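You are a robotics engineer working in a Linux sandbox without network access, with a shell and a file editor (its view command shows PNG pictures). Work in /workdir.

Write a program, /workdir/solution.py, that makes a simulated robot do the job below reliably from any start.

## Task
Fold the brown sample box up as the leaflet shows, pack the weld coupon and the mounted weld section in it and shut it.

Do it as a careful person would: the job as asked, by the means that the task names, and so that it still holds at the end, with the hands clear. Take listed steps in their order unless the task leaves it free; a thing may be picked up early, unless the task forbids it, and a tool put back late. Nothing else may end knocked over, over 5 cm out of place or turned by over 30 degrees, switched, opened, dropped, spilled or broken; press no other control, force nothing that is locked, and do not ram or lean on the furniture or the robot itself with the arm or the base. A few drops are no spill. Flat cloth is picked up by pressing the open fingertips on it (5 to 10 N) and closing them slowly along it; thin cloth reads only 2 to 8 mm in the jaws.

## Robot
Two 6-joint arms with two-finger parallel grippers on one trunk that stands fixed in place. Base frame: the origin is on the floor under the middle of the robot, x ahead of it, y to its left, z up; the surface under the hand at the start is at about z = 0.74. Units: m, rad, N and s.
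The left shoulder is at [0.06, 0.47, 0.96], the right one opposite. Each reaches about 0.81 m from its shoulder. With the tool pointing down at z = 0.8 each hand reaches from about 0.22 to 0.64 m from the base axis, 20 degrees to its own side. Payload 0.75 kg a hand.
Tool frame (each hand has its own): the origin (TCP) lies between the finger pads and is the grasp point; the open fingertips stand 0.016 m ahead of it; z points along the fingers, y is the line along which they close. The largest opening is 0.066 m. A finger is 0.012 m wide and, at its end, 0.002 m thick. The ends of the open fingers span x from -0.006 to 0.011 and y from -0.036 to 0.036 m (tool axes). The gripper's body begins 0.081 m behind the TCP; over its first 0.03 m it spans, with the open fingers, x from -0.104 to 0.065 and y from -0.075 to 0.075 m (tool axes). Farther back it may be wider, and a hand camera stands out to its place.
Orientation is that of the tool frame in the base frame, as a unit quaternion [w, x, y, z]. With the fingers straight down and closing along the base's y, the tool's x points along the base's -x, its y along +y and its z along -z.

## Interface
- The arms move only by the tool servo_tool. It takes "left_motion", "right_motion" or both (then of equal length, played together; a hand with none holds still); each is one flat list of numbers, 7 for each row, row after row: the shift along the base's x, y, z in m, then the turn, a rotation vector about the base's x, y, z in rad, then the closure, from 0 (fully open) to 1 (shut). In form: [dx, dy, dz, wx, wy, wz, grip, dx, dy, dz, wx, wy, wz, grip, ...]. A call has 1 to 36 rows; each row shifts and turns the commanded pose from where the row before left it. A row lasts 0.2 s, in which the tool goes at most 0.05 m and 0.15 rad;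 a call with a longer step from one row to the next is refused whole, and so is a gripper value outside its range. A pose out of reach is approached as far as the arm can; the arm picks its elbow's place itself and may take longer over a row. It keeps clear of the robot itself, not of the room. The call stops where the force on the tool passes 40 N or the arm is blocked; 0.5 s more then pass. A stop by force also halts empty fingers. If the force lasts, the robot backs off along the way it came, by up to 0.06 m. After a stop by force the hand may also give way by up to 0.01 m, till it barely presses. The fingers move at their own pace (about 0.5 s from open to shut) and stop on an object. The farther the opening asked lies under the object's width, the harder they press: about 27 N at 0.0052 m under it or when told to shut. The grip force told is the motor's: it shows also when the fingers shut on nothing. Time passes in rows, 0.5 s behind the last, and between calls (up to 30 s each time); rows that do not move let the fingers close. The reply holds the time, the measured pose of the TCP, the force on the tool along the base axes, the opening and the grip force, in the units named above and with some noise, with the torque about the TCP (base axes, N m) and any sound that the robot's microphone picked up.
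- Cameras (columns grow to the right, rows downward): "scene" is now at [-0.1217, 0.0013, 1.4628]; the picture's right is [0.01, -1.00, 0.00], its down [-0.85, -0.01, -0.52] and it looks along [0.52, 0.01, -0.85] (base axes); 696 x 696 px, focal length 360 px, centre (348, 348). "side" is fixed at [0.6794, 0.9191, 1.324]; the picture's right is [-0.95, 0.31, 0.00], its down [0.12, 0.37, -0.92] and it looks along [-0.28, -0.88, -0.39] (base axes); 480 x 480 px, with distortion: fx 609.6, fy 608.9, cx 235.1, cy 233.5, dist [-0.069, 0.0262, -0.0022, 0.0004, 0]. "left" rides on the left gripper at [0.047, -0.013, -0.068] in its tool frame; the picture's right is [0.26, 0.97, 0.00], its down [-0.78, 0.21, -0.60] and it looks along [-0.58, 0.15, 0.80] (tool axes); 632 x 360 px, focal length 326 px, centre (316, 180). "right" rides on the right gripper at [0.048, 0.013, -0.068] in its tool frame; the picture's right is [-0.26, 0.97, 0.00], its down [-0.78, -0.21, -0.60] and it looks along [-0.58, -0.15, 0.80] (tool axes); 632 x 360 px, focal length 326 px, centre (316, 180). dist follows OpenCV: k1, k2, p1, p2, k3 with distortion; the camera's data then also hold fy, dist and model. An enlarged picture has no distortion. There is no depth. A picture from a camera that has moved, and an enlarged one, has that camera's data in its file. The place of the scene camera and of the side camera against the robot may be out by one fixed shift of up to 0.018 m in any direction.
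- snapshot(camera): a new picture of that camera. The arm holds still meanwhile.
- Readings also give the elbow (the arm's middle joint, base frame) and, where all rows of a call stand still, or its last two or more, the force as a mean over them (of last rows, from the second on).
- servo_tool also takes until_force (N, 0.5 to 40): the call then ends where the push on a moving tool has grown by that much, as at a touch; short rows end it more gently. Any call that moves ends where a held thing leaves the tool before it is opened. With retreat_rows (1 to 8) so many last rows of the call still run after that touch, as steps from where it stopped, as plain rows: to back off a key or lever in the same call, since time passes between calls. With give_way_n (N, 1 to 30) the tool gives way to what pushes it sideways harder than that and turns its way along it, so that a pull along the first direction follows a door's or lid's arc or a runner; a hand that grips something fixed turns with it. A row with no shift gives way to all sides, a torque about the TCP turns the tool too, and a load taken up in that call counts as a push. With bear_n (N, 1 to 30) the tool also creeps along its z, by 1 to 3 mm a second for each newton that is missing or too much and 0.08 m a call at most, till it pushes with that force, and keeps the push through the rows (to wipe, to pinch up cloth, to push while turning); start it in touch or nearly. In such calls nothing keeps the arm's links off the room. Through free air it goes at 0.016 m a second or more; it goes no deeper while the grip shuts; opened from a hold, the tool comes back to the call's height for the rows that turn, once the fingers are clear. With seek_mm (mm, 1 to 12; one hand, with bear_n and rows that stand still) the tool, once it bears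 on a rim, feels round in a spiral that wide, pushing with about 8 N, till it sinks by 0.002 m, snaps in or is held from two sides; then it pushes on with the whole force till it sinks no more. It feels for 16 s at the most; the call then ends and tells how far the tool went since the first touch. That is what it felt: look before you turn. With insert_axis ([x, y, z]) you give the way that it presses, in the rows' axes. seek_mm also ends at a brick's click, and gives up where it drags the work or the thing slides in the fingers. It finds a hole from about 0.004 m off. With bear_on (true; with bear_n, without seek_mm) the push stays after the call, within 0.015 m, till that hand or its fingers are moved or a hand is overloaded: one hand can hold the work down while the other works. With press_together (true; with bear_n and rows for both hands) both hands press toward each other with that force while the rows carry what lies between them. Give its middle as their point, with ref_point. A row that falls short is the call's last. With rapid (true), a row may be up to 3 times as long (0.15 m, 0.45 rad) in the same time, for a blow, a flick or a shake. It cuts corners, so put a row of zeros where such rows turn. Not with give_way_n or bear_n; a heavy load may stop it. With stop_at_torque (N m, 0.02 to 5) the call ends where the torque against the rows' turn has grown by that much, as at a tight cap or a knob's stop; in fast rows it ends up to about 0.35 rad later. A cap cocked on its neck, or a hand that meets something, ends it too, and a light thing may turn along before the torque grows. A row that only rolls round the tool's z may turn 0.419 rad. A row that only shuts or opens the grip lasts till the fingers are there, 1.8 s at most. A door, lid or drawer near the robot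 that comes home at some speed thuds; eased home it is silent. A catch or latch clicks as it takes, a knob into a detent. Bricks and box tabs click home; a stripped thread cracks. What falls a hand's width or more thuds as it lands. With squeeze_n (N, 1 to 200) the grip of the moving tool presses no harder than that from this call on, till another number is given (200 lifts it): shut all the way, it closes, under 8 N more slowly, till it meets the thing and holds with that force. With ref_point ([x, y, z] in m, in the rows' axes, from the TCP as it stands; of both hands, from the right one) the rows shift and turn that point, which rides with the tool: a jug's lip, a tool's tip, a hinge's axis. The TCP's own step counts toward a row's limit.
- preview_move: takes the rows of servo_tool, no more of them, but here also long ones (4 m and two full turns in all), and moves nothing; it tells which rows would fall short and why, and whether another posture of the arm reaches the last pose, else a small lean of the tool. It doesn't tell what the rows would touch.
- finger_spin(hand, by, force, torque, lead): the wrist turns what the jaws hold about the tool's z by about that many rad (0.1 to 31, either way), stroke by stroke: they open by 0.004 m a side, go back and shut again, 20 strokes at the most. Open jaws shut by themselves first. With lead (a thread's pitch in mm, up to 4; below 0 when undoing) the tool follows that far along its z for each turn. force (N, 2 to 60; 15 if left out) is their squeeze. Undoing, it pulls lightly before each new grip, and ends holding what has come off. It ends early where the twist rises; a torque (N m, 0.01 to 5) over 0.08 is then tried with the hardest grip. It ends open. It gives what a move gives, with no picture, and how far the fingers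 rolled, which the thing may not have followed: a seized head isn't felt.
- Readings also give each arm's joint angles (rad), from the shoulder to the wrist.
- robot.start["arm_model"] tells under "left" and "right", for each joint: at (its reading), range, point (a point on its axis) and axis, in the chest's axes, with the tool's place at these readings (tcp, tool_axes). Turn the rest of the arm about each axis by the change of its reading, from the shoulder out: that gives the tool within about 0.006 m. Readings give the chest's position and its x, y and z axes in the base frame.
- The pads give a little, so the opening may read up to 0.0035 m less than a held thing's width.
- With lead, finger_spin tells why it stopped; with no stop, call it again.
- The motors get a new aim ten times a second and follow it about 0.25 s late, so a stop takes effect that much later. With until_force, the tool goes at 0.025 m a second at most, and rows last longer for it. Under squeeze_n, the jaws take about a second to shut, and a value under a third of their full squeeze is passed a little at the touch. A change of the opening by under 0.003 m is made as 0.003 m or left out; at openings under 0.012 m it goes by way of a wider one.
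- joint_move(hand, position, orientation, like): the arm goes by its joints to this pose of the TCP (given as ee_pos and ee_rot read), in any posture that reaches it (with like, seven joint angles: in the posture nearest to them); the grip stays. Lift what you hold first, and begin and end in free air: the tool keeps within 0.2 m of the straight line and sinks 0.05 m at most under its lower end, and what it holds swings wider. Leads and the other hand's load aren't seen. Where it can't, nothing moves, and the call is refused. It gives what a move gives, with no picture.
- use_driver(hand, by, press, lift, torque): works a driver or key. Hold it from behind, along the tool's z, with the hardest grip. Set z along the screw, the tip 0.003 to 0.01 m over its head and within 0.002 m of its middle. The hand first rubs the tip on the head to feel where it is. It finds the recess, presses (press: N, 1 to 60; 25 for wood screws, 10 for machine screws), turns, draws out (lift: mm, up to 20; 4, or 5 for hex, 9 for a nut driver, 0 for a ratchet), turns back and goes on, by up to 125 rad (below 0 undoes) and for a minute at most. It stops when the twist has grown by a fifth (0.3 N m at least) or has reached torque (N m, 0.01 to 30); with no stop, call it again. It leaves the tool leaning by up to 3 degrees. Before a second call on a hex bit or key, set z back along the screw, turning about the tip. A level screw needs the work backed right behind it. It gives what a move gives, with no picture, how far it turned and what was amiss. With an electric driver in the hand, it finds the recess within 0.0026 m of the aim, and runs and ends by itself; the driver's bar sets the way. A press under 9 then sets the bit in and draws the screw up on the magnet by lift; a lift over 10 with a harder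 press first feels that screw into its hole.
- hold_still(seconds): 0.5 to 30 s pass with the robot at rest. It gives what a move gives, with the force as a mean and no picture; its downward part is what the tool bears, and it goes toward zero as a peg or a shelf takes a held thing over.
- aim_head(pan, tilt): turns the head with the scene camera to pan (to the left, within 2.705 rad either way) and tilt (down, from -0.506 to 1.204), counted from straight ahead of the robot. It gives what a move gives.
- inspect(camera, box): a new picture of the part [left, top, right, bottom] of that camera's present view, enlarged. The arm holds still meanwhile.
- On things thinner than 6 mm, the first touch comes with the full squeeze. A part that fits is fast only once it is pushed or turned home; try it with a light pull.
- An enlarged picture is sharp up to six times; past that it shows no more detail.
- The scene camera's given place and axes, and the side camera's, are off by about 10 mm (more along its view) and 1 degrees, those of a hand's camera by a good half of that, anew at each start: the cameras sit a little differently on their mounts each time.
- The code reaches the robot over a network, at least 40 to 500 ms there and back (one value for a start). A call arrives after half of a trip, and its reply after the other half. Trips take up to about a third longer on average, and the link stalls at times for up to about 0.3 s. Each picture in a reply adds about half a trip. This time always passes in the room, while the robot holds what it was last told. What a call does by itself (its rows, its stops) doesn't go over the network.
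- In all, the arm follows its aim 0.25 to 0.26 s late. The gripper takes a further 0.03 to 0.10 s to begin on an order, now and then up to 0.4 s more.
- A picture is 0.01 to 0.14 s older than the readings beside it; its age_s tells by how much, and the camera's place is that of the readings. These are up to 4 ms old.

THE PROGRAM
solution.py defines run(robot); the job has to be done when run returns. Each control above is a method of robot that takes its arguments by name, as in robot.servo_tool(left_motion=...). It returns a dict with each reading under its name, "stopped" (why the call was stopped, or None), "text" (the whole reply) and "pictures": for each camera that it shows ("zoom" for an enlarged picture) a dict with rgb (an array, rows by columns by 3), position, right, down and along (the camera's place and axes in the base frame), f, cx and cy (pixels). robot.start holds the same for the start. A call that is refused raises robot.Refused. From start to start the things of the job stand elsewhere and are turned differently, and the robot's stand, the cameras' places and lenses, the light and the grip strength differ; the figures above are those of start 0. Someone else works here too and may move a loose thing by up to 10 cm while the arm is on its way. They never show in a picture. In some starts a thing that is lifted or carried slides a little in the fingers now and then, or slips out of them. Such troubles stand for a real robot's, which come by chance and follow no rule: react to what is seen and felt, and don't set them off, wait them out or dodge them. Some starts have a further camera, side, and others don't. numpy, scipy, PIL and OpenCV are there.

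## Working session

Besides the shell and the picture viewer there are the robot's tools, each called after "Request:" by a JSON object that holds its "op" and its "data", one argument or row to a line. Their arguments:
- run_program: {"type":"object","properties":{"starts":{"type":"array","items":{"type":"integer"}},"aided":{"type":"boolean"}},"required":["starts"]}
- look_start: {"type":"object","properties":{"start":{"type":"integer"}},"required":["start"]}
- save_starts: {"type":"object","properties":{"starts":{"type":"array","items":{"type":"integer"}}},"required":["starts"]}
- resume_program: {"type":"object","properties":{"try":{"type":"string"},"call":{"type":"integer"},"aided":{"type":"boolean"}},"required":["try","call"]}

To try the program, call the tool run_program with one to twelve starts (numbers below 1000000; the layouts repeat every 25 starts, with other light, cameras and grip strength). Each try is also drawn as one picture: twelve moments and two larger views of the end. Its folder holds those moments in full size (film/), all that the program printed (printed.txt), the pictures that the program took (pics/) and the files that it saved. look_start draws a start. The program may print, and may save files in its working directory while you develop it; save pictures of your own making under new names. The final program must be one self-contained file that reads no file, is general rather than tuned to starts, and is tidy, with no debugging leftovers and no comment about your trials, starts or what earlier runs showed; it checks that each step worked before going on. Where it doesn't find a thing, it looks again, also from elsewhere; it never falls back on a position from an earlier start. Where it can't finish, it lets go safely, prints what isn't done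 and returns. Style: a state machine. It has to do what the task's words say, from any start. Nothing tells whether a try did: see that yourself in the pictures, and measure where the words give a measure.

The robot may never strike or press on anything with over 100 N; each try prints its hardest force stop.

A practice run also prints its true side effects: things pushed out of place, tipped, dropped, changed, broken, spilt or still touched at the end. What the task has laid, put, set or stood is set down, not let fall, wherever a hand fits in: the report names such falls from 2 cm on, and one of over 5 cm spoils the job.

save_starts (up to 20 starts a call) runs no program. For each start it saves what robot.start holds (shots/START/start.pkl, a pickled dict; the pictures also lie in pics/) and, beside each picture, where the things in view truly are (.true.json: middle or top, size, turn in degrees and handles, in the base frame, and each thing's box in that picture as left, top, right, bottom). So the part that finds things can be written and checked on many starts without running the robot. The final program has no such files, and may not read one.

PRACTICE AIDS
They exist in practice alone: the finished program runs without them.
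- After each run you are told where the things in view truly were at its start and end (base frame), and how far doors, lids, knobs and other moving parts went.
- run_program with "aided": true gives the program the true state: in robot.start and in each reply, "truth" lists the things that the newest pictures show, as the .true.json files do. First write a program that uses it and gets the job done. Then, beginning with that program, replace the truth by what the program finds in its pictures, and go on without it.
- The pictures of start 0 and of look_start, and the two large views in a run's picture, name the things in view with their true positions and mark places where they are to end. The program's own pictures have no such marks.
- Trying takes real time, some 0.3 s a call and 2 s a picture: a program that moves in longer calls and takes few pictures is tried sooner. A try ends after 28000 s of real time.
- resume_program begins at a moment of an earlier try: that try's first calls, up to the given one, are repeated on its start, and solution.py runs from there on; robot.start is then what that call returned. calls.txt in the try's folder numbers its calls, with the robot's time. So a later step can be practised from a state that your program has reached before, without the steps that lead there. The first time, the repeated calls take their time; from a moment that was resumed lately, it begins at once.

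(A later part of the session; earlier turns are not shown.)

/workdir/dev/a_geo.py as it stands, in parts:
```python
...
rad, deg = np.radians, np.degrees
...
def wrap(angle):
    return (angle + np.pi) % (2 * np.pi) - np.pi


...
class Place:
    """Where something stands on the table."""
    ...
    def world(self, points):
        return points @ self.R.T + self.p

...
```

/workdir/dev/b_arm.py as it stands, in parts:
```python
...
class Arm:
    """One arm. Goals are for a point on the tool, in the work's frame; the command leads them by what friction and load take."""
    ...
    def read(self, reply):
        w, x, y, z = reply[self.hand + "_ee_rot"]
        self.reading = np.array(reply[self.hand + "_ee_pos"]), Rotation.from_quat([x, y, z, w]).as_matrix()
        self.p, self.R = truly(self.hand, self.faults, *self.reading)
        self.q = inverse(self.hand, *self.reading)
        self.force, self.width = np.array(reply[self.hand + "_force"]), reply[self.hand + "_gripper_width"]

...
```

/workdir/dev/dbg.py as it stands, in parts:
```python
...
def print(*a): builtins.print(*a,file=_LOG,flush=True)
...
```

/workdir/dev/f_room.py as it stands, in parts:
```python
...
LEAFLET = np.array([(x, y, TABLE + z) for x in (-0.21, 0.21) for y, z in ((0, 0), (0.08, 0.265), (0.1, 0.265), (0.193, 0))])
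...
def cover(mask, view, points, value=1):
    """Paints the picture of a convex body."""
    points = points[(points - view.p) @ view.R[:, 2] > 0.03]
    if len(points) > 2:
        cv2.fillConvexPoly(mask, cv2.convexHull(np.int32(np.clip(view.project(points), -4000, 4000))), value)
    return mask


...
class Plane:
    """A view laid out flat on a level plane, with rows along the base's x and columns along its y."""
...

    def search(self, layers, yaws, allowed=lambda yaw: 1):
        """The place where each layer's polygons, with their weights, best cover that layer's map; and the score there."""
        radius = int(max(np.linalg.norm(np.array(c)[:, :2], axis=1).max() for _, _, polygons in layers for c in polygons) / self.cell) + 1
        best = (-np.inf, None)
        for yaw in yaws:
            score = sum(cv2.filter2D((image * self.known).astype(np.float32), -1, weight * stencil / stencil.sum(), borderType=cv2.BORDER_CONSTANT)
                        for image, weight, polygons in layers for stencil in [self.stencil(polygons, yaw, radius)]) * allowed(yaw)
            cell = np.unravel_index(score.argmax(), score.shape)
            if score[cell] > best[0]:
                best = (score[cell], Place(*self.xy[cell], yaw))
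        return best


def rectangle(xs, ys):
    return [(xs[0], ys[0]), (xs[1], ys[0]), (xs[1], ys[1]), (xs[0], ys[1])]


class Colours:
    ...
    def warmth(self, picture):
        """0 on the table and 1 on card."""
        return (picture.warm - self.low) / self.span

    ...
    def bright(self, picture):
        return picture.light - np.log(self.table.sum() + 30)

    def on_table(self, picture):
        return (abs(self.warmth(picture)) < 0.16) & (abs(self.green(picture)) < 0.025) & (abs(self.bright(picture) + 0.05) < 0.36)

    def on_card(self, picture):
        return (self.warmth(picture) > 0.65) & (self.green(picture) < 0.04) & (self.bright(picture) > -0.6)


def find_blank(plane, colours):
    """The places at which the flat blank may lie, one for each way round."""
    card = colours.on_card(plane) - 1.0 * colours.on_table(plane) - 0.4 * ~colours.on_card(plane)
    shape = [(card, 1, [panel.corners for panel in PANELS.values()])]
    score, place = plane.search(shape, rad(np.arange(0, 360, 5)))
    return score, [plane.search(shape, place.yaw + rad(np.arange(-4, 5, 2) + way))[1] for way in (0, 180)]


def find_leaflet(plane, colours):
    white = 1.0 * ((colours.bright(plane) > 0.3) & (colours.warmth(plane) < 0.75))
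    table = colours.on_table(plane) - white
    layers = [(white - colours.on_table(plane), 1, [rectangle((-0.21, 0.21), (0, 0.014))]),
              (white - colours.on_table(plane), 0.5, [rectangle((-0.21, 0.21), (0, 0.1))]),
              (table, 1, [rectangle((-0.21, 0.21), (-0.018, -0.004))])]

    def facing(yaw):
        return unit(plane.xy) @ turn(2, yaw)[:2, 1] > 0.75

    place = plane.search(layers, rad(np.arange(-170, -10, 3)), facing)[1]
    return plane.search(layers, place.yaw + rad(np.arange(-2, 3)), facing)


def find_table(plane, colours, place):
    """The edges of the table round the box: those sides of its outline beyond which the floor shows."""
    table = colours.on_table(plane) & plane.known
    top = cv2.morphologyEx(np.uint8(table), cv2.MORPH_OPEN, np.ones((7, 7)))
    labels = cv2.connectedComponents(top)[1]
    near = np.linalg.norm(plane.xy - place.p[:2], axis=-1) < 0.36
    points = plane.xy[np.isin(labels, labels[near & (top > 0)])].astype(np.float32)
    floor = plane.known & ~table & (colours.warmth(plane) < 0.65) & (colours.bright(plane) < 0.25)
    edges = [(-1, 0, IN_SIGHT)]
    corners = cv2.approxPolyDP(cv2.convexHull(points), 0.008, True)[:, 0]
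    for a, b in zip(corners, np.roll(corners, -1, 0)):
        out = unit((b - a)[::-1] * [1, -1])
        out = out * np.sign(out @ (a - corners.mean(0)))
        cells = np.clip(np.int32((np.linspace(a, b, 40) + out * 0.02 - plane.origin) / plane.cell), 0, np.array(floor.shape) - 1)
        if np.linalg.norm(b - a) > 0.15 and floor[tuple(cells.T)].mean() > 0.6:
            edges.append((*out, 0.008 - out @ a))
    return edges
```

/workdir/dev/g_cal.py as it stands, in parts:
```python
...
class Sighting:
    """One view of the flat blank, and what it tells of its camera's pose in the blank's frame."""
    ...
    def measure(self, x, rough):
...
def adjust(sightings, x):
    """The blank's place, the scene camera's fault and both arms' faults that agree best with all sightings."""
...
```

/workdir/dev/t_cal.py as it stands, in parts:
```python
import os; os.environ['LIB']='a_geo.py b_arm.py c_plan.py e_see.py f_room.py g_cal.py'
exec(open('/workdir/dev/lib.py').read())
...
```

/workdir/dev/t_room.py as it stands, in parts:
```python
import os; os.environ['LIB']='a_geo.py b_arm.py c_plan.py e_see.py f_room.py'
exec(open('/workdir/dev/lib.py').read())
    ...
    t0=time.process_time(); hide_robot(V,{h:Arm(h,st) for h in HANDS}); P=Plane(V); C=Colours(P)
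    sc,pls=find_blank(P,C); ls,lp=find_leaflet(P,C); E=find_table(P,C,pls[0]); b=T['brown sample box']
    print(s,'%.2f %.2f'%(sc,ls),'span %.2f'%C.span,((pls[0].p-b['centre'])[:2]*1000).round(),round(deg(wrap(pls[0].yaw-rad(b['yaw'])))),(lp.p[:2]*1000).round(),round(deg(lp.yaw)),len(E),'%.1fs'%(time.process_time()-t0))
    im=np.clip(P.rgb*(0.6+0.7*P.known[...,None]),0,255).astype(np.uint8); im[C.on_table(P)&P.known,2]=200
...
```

```bash
cd /workdir/dev
python3 - <<'E'
s=open('t_room.py').read()
s=s.replace("f_room.py'","f_room.py g_cal.py'")
s=s.replace("sc,pls=find_blank(P,C); ls,lp","""sc,pls=find_blank(P,C); x=np.r_[pls[0].p[:2],pls[0].yaw,np.zeros(40)]; S=Sighting(V); S.measure(x,False); S.measure(adjust([S],x),False)
    b=T['brown sample box']; pls=[Place(*b['centre'][:2],rad(b['yaw']))]; V.p,V.R=pls[0].world(V.p),pls[0].R@V.R; P=Plane(V); ls,lp""")
s=s.replace("((pls[0].p-b['centre'])[:2]*1000).round(),round(deg(wrap(pls[0].yaw-rad(b['yaw']))))","'%.2f'%S.fits").replace("print(s,","0 and print(s,")
open('t_room.py','w').write(s)
E
python3 t_room.py; python3 -c "
import cv2; i=cv2.imread('/tmp/b.png'); cv2.imwrite('/tmp/b.png',cv2.resize(i,None,fx=0.8,fy=0.8,interpolation=cv2.INTER_AREA))"
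```

```text
(no output)
```

View /tmp/b.png

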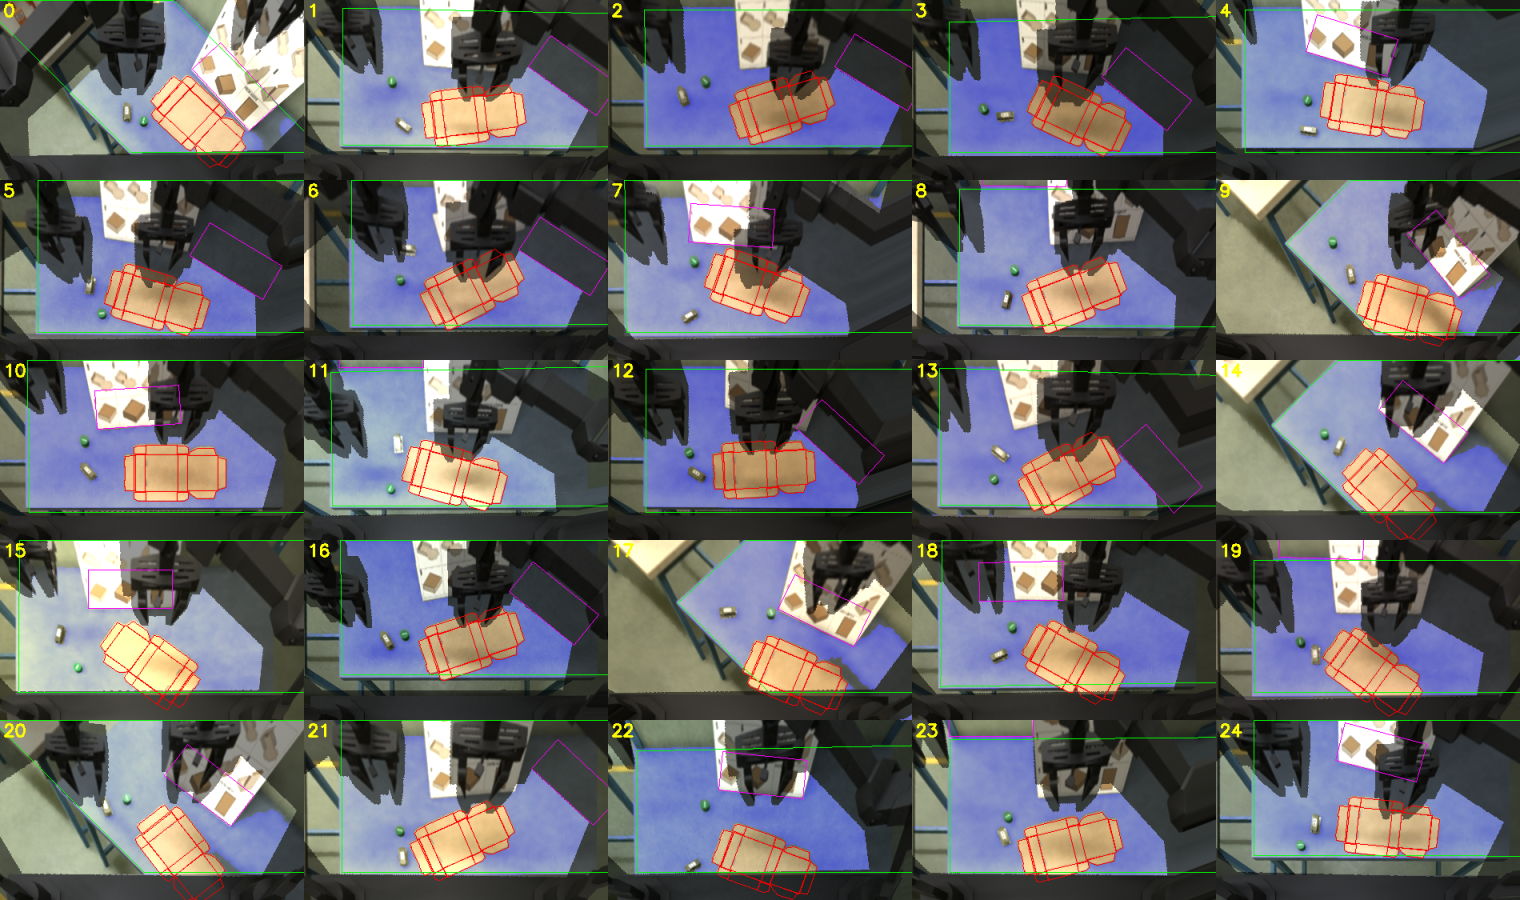

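```bash
cd /workdir/dev; python3 - <<'E'
s=open('f_room.py').read()
a=s.index("    def search("); b=s.index("def rectangle")
s=s[:a]+'''    def search(self, layers, yaws, allowed=lambda yaw: 1):
        """The place where each layer's polygons best cover that layer's map, and the score there."""
        radius = int(max(np.linalg.norm(np.array(c)[:, :2], axis=1).max() for _, polygons in layers for c in polygons) / self.cell) + 1
        best = (-np.inf, None)
        for yaw in yaws:
            score = allowed(yaw)
            for image, polygons in layers:
                stencil = self.stencil(polygons, yaw, radius)
                score = score * np.maximum(0, cv2.filter2D(np.float32(image * self.known), -1, stencil / stencil.sum(),
                                                           borderType=cv2.BORDER_CONSTANT))
            cell = np.unravel_index(score.argmax(), score.shape)
            if score[cell] > best[0]:
                best = (score[cell], Place(*self.xy[cell], yaw))
        return best


'''+s[b:]
s=s.replace("[(card, 1, [panel","[(card, [panel")
a=s.index("    table = colours.on_table(plane) - white"); b=s.index("    def facing")
s=s[:a]+'''    table = colours.on_table(plane)
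    layers = [(white - table, [rectangle((-0.21, 0.21), (0, 0.014))]), (white - 2 * table, [rectangle((-0.21, 0.21), (0, 0.2))]),
              (table - white + 0.5 * colours.on_card(plane), [rectangle((-0.21, 0.21), (-0.018, -0.004))])]

'''+s[b:]
s=s.replace("(colours.warmth(plane) < 0.65) & (colours.bright(plane) < 0.25)","~colours.on_card(plane)")
open('f_room.py','w').write(s)
s=open('t_room.py').read()
s=s.replace("E=find_table(P,C,pls[0])","cover(V.hidden,V,lp.world(LEAFLET)); E=find_table(Plane(V),C,pls[0])").replace("0 and print(s,","print(s,'%.2f'%ls,end='; '); 0 and print(s,")
open('t_room.py','w').write(s)
E
python3 t_room.py; python3 -c "
import cv2; i=cv2.imread('/tmp/b.png'); cv2.imwrite('/tmp/b.png',cv2.resize(i,None,fx=0.7,fy=0.7,interpolation=cv2.INTER_AREA))"
```

```text
0 0.13; 1 0.02; 2 0.02; 3 0.02; 4 0.19; 5 0.03; 6 0.00; 7 0.05; 8 0.02; 9 0.06; 10 0.12; 11 0.01; 12 0.00; 13 0.02; 14 0.11; 15 0.06; 16 0.02; 17 0.20; 18 0.06; 19 0.02; 20 0.08; 21 0.02; 22 0.03; 23 0.01; 24 0.05; 
```

View /tmp/b.png

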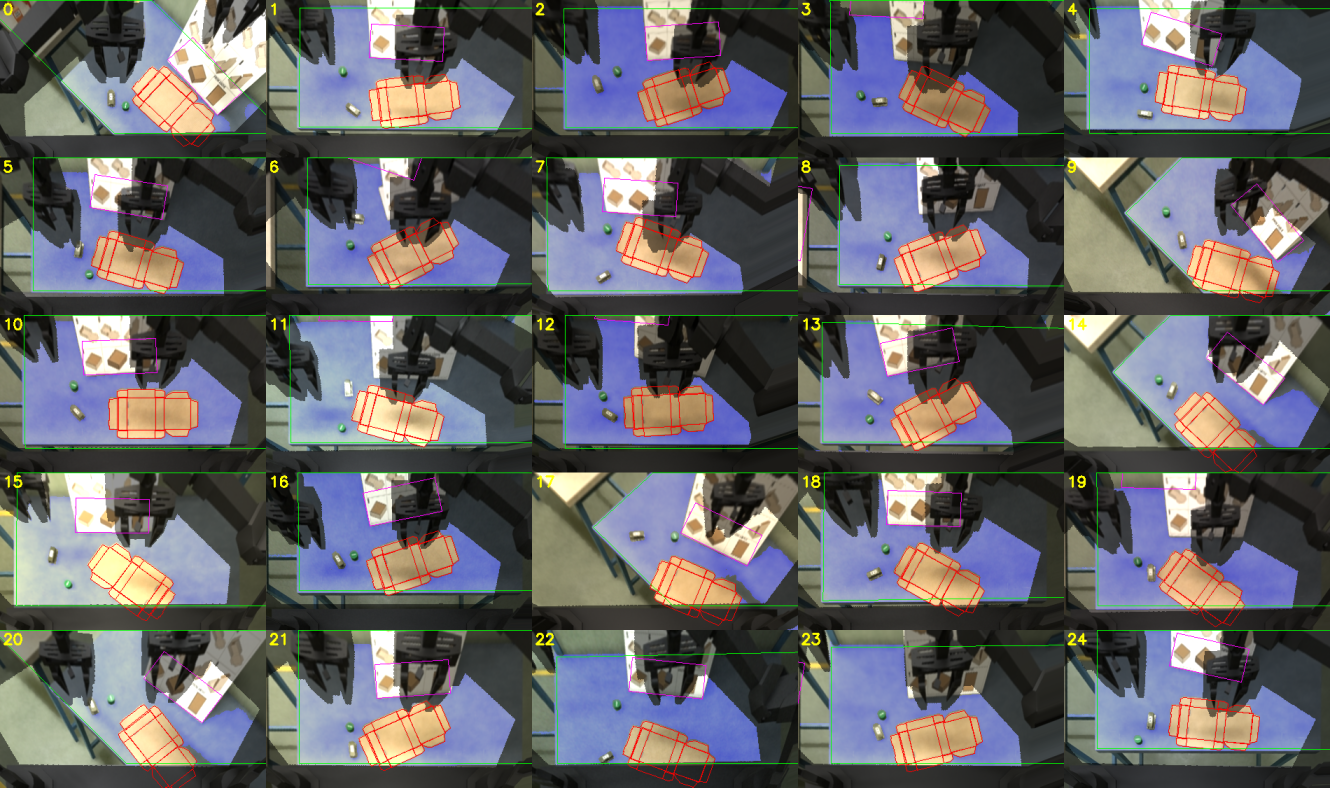

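```bash
cd /workdir/dev; wc -l *.py
```

```text
   316 a_geo.py
   186 b_arm.py
   116 base.py
   204 c_plan.py
    44 cal.py
   564 d_ops.py
    67 dbg.py
    17 e13.py
    12 e14.py
     7 e15.py
   136 e_see.py
   129 f_room.py
    31 fake.py
    39 fing.py
   130 g_cal.py
    47 kin.py
    34 lib.py
    12 mont.py
    18 p1.py
    23 p2.py
    47 pnp.py
    31 scan.py
    26 t_cal.py
    19 t_room.py
    14 tools.py
    12 top.py
    22 why.py
    47 x_common.py
  2350 total
```

```bash
cd /workdir/dev; cat a_geo.py
```

```text
import re
from itertools import product

import cv2
import numpy as np
from scipy.optimize import least_squares
from scipy.spatial import ConvexHull
from scipy.spatial.transform import Rotation

MM = 1e-3
TABLE = 0.74
UP = np.array([0.0, 0.0, 1.0])
HANDS = ("left", "right")
rad, deg = np.radians, np.degrees


# ---------------------------------------------------------------- geometry

def unit(v):
    v = np.asarray(v, float)
    return v / np.linalg.norm(v, axis=-1, keepdims=True)


def rot(v):
    return Rotation.from_rotvec(np.array(v, float)).as_matrix()


def rotvec(R):
    return Rotation.from_matrix(np.array(R)).as_rotvec()


def turn(axis, angle):
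    """Rotation matrices about the x (0), y (1) or z (2) axis, for one angle or many."""
    c, s = np.cos(angle), np.sin(angle)
    i, j = (axis + 1) % 3, (axis + 2) % 3
    R = np.zeros(np.shape(angle) + (3, 3))
    R[..., axis, axis] = 1
    R[..., i, i], R[..., j, j], R[..., j, i], R[..., i, j] = c, c, s, -s
    return R


def frame(z, y):
    """Tool orientation with the fingers along z, closing as nearly as may be along y."""
    z = unit(z)
    y = unit(y - z * np.sum(y * z, -1, keepdims=True))
    return np.stack([np.cross(y, z), y, z], -1)


def wrap(angle):
    return (angle + np.pi) % (2 * np.pi) - np.pi


def other(hand):
    return HANDS[hand == "left"]


def outline_points(corners, step):
    corners = np.asarray(corners, float)
    return np.vstack([np.linspace(a, b, max(1, int(np.ceil(np.linalg.norm(b - a) / step))), endpoint=False)
                      for a, b in zip(corners, np.roll(corners, -1, 0))])


class Solid:
    """A convex body: tells how far points lie outside it, and has points of its own."""

    def __init__(self, corners, step=0.015):
        corners = np.asarray(corners, float)
        hull = ConvexHull(corners)
        self.planes = np.unique(hull.equations.round(5), axis=0)
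        edges = {tuple(sorted((t[i], t[i - 1]))) for t in hull.simplices for i in range(3)}
        self.points = np.unique(np.vstack([outline_points(corners[list(e)], step) for e in edges]).round(5), axis=0)
        self.corners = corners

    @classmethod
    def block(cls, xs, ys, zs, step=0.015):
        return cls([(x * MM, y * MM, z * MM) for x in xs for y in ys for z in zs], step)

    def distance(self, points):
        return (points @ self.planes[:, :3].T + self.planes[:, 3]).max(-1)

    def facing(self, point):
        """Directions in which it may be parted from something about this point, and how far it reaches in each."""
        normals = self.planes[self.planes[:, :3] @ point + self.planes[:, 3] > -0.25, :3]
        normals = normals[normals[:, 2] > -0.5]
        between = [a * k + b * (1 - k) for i, a in enumerate(normals) for b in normals[:i] if a @ b > -0.5 for k in (0.25, 0.5, 0.75)]
        directions = unit([*normals, *between])
        return directions, (self.corners @ directions.T).max(0)


# ---------------------------------------------------------------- the arms' shape

SHOULDER = {"left": np.array([0.06, 0.47, 0.96]), "right": np.array([0.06, -0.47, 0.96])}
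UPPER_ARM, FOREARM, HAND_LENGTH, ELBOW_SET = np.hypot(0.06, 0.3), 0.3, 0.1997, np.arctan2(0.06, 0.3)
OPENING, TIP = 0.066, np.array([0.0034, 0.0, 0.016])
PLATFORM = Solid.block((-200, 185), (-620, 620), (770, 835), 1)
PALM = [Solid.block((-37, 37), (-75, 75), (-108, -81)), Solid.block((-32, 32), (-28, 28), (-215, -108), 0.025),
        Solid.block((-104, -37), (-25, 25), (-155, -95), 0.025), Solid.block((37, 66), (-28, 28), (-100, -66), 0.025)]
PALM_POINTS = np.vstack([part.points for part in PALM])
PALM_CORNERS = np.vstack([part.corners for part in PALM])
FINGER = {side: Solid([((x + k * half) * MM, side * y * MM, z * MM) for k in (-1, 1)
                       for x, z, half, ys in ((3.4, 16, 5, (0, 2)), (1, -37, 21, (4, 24)), (0, -59, 29, (6, 26)), (0, -81, 29, (6, 26)))
                       for y in ys], 0.006) for side in (-1, 1)}


def fingertip(side, grip):
    """The inner edge of one fingertip (side -1 or 1), or the middle between both (0), in the tool's frame."""
    return TIP + [0, side * OPENING / 2 * (1 - grip), 0]


def finger_points(side, grip):
    return FINGER[side].points + fingertip(side, grip) - TIP


def hand_points(grip):
    return np.vstack([PALM_POINTS, finger_points(-1, grip), finger_points(1, grip)])


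def hand_corners(grip):
    return np.vstack([PALM_CORNERS, *(FINGER[side].corners + fingertip(side, grip) - TIP for side in (-1, 1))])


def finger_gap(side, grip, points):
    return FINGER[side].distance(points - fingertip(side, grip) + TIP).min(initial=1)


def palm_gap(points):
    return min(part.distance(points).min(initial=1) for part in PALM)


def hand_gap(grip, points):
    """How near these points, given in the tool's frame, come to the hand."""
    return min(palm_gap(points), finger_gap(-1, grip, points), finger_gap(1, grip, points))


def forward(hand, q):
    """TCP, orientation, and the six joints' axes and places."""
    waist = turn(2, q[0])
    elbow = SHOULDER[hand] + waist @ turn(1, q[1] + ELBOW_SET)[:, 2] * UPPER_ARM
    fore = waist @ turn(1, q[1] + q[2])
    wrist = elbow + fore[:, 2] * FOREARM
    rolled = fore @ turn(2, q[3])
    R = rolled @ turn(1, q[4]) @ turn(2, q[5])
    axes = np.array([UP, waist[:, 1], waist[:, 1], fore[:, 2], rolled[:, 1], R[:, 2]])
    places = np.array([SHOULDER[hand], SHOULDER[hand], elbow, wrist, wrist, wrist])
    return wrist + R[:, 2] * HAND_LENGTH, R, axes, places


def inverse(hand, p, R):
    """Joint angles for one TCP pose or many; an arm that falls short comes out stretched."""
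    w = p - R[..., 2] * HAND_LENGTH - SHOULDER[hand]
    c = np.clip((np.sum(w * w, -1) - UPPER_ARM ** 2 - FOREARM ** 2) / (2 * UPPER_ARM * FOREARM), -1, 1)
    bend = np.arccos(c)
    waist = np.arctan2(w[..., 1], w[..., 0])
    lean = (np.arctan2(np.hypot(w[..., 0], w[..., 1]), w[..., 2])
            - np.arctan2(FOREARM * np.sin(bend), UPPER_ARM + FOREARM * c))
    M = np.swapaxes(turn(2, waist) @ turn(1, lean + bend), -1, -2) @ R
    return np.stack([waist, lean - ELBOW_SET, bend + ELBOW_SET, np.arctan2(M[..., 1, 2], M[..., 0, 2]),
                     np.arccos(np.clip(M[..., 2, 2], -1, 1)), np.arctan2(M[..., 2, 1], -M[..., 2, 0])], -1)


def jacobian(hand, q, point):
    _, _, axes, places = forward(hand, q)
    return np.vstack([np.cross(axes, point - places).T, axes.T])


def strain(q):
    """Cost of a posture: grows toward a stretched elbow, a straight wrist and the joints' ends."""
    bend, roll, pitch, spin = deg(q[..., 2] - ELBOW_SET), abs(deg(q[..., 3])), deg(q[..., 4]), abs(deg(q[..., 5]))
    cost = 0
    for value, easy, limit in ((deg(q[..., 1]), 58, 66), (bend, 40, 14), (pitch, 26, 8), (pitch, 105, 122),
                               (roll, 120, 166), (spin, 135, 168)):
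        x = np.maximum(0, (value - easy) / (limit - easy))
        cost = cost + np.where(x > 1, np.inf, 2 * x ** 2)
    return cost


# ---------------------------------------------------------------- the box's shape

CARD, FLEX = 0.0028, 7.0


class Panel:
    """One panel of the flat blank, in mm about the floor's middle, with y toward the lid."""

    def __init__(self, parent, out, hinge, corners):
        self.parent, self.out = parent, np.array([*out, 0.0])
        self.axis = np.cross(self.out, UP)
        self.corners = np.array([(x, y, 0.0) for x, y in corners]) * MM
        self.hinge = self.out * hinge * MM
        self.hinge = self.hinge + self.axis * np.mean(self.corners @ self.axis)
        self.length = np.max((self.corners - self.hinge) @ self.out)
        self.width = np.ptp(self.corners @ self.axis)
        self.solid = Solid(np.vstack([self.corners + UP * CARD / 2, self.corners - UP * CARD / 2]), 1)
        middle = self.corners.mean(0)
        self.points = np.vstack([outline_points(middle + (self.corners - middle) * k, step)
                                 for k, step in ((1, 0.007), (0.65, 0.014), (0.3, 0.014))])

    def at(self, out, along=0.0, up=0.0):
        return self.hinge + self.out * out + self.axis * along + UP * up


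def make_panels():
    def mirrored(half):
        return half + [(-x, y) for x, y in reversed(half)]

    panels = {
        "floor": Panel(None, (0, 1), 0, mirrored([(91.5, -81.5), (91.5, 81.5)])),
        "front wall": Panel("floor", (0, -1), 81.5, mirrored([(93, -129.6), (93, -81.5)])),
        "wall top": Panel("front wall", (0, -1), 129.6, mirrored([(89, -136.3), (89, -129.6)])),
        "inner wall": Panel("wall top", (0, -1), 136.3, mirrored(
            [(33.5, -181.2), (33.5, -184.4), (69, -184.4), (69, -181.2), (86.4, -181.2), (89, -136.3)])),
        "back wall": Panel("floor", (0, 1), 81.5, mirrored([(91.5, 81.5), (91.5, 129.7)])),
        "lid": Panel("back wall", (0, 1), 129.7, mirrored([(87.5, 129.7), (87.5, 282.6)])),
        "flap": Panel("lid", (0, 1), 282.6, mirrored([(81.9, 282.6), (70.5, 322.5)]))}
    for name, s in (("right", 1), ("left", -1)):
        def add(part, parent, out, hinge, corners):
            panels[f"{name} {part}"] = Panel(parent, out, hinge, [(s * x, y) for x, y in corners][::s])

        add("side", "floor", (s, 0), 91.5, [(91.5, -78.5), (139.8, -78.5), (139.8, 78.5), (91.5, 78.5)])
        add("front ear", f"{name} side", (0, -1), 78.3,
            [(95, -137.3), (128.2, -137.3), (137.8, -117.5), (137.8, -78.3), (95, -78.3)])
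        add("back ear", f"{name} side", (0, 1), 78.3,
            [(95, 78.3), (137.8, 78.3), (137.8, 113.6), (127.7, 133.4), (95, 133.4)])
        add("wing", "lid", (s, 0), 87, [(87, 135.7), (94.7, 137.4), (103.5, 142.7), (111.2, 152.3), (118.8, 164.6),
                                        (126.9, 179.5), (126.9, 260.5), (87, 275.5)])
    return panels


PANELS = make_panels()


class Box:
    """The box's shape with each crease folded by so many degrees, in a frame that stands under the floor's middle."""

    def __init__(self, angles=None, load=(), R=np.eye(3), p=UP * (TABLE + CARD / 2)):
        self.angles = {**{name: 0.0 for name in PANELS if name != "floor"}, **(angles or {})}
        self.load, self.frames = load, {"floor": (R, p)}

    def folded(self, angles):
        return Box({**self.angles, **angles}, self.load, *self.frames["floor"])

    def rocked(self, angle):
        """The box as it is with the raised lid pressed down by this angle: the crease gives, then the tray rises."""
        give = min(angle, FLEX)
        back, pivot = turn(0, -rad(angle - give)), self.point("lid", PANELS["lid"].hinge)
        R, p = self.frames["floor"]
        return Box({**self.angles, "lid": self.angles["lid"] - give}, self.load, back @ R, pivot + back @ (p - pivot))

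    def tipped(self, angle):
        """The box as it is with the back wall flat on the table and the tray turned up by this angle."""
        back, pivot = turn(0, -rad(angle)), self.point("floor", PANELS["back wall"].hinge)
        R, p = self.frames["floor"]
        return Box({**self.angles, "back wall": angle}, self.load, back @ R, pivot + back @ (p - pivot))

    def at(self, place):
        """The box in the base's frame."""
        R, p = self.frames["floor"]
        return Box(self.angles, [place.world(points) for points in self.load], place.R @ R, place.world(p))

    def frame(self, name):
        if name not in self.frames:
            panel = PANELS[name]
            R, p = self.frame(panel.parent)
            fold = rot(panel.axis * rad(self.angles[name]))
            self.frames[name] = R @ fold, p + R @ (panel.hinge - fold @ panel.hinge)
        return self.frames[name]

    def point(self, name, flat_point):
        R, p = self.frame(name)
        return flat_point @ R.T + p

    def cloud(self, names=PANELS):
        return np.vstack([np.zeros((0, 3)), *(self.point(name, PANELS[name].points) for name in names), *self.load])


def spot(x, y, z=2.8):
    """A place in the box's frame, in mm and with z counted from the table."""
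    return np.array([x, y, z]) * MM + UP * TABLE


def flat(x, y, z=1.4):
    """A place on the blank, in mm and with z counted from the middle of the card."""
    return np.array([x, y, z]) * MM


class Place:
    """Where something stands on the table."""

    def __init__(self, x=0.0, y=0.0, yaw=0.0):
        self.p, self.yaw, self.R = np.array([x, y, 0.0]), yaw, turn(2, yaw)

    def world(self, points):
        return points @ self.R.T + self.p

    def local(self, points):
        return (points - self.p) @ self.R

    def of(self, place):
        """The other place as seen from this one."""
        return Place(*self.local(place.p)[:2], place.yaw - self.yaw)

    def toward(self, goal, share):
        return Place(*(self.p + (goal.p - self.p) * share)[:2], self.yaw + wrap(goal.yaw - self.yaw) * share)

    def apart(self, goal):
        return np.linalg.norm(goal.p - self.p) + 0.15 * abs(wrap(goal.yaw - self.yaw))


class Item:
    """A thing to pack, lying on the table or on the box's floor."""

    def __init__(self, name, place, size, round_, base=TABLE):
        self.name, self.place, self.size, self.round, self.base = name, place, np.array(size), round_, base
        angles = rad(np.arange(0, 360, 45))
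        rim = np.c_[np.cos(angles), np.sin(angles)] if round_ else np.array([(1, 1), (1, -1), (-1, -1), (-1, 1)])
        self.solid = Solid([place.world(np.array([*(xy * self.size[:2] / 2), base + z])) for xy in rim for z in (0, self.size[2])], 0.008)
```

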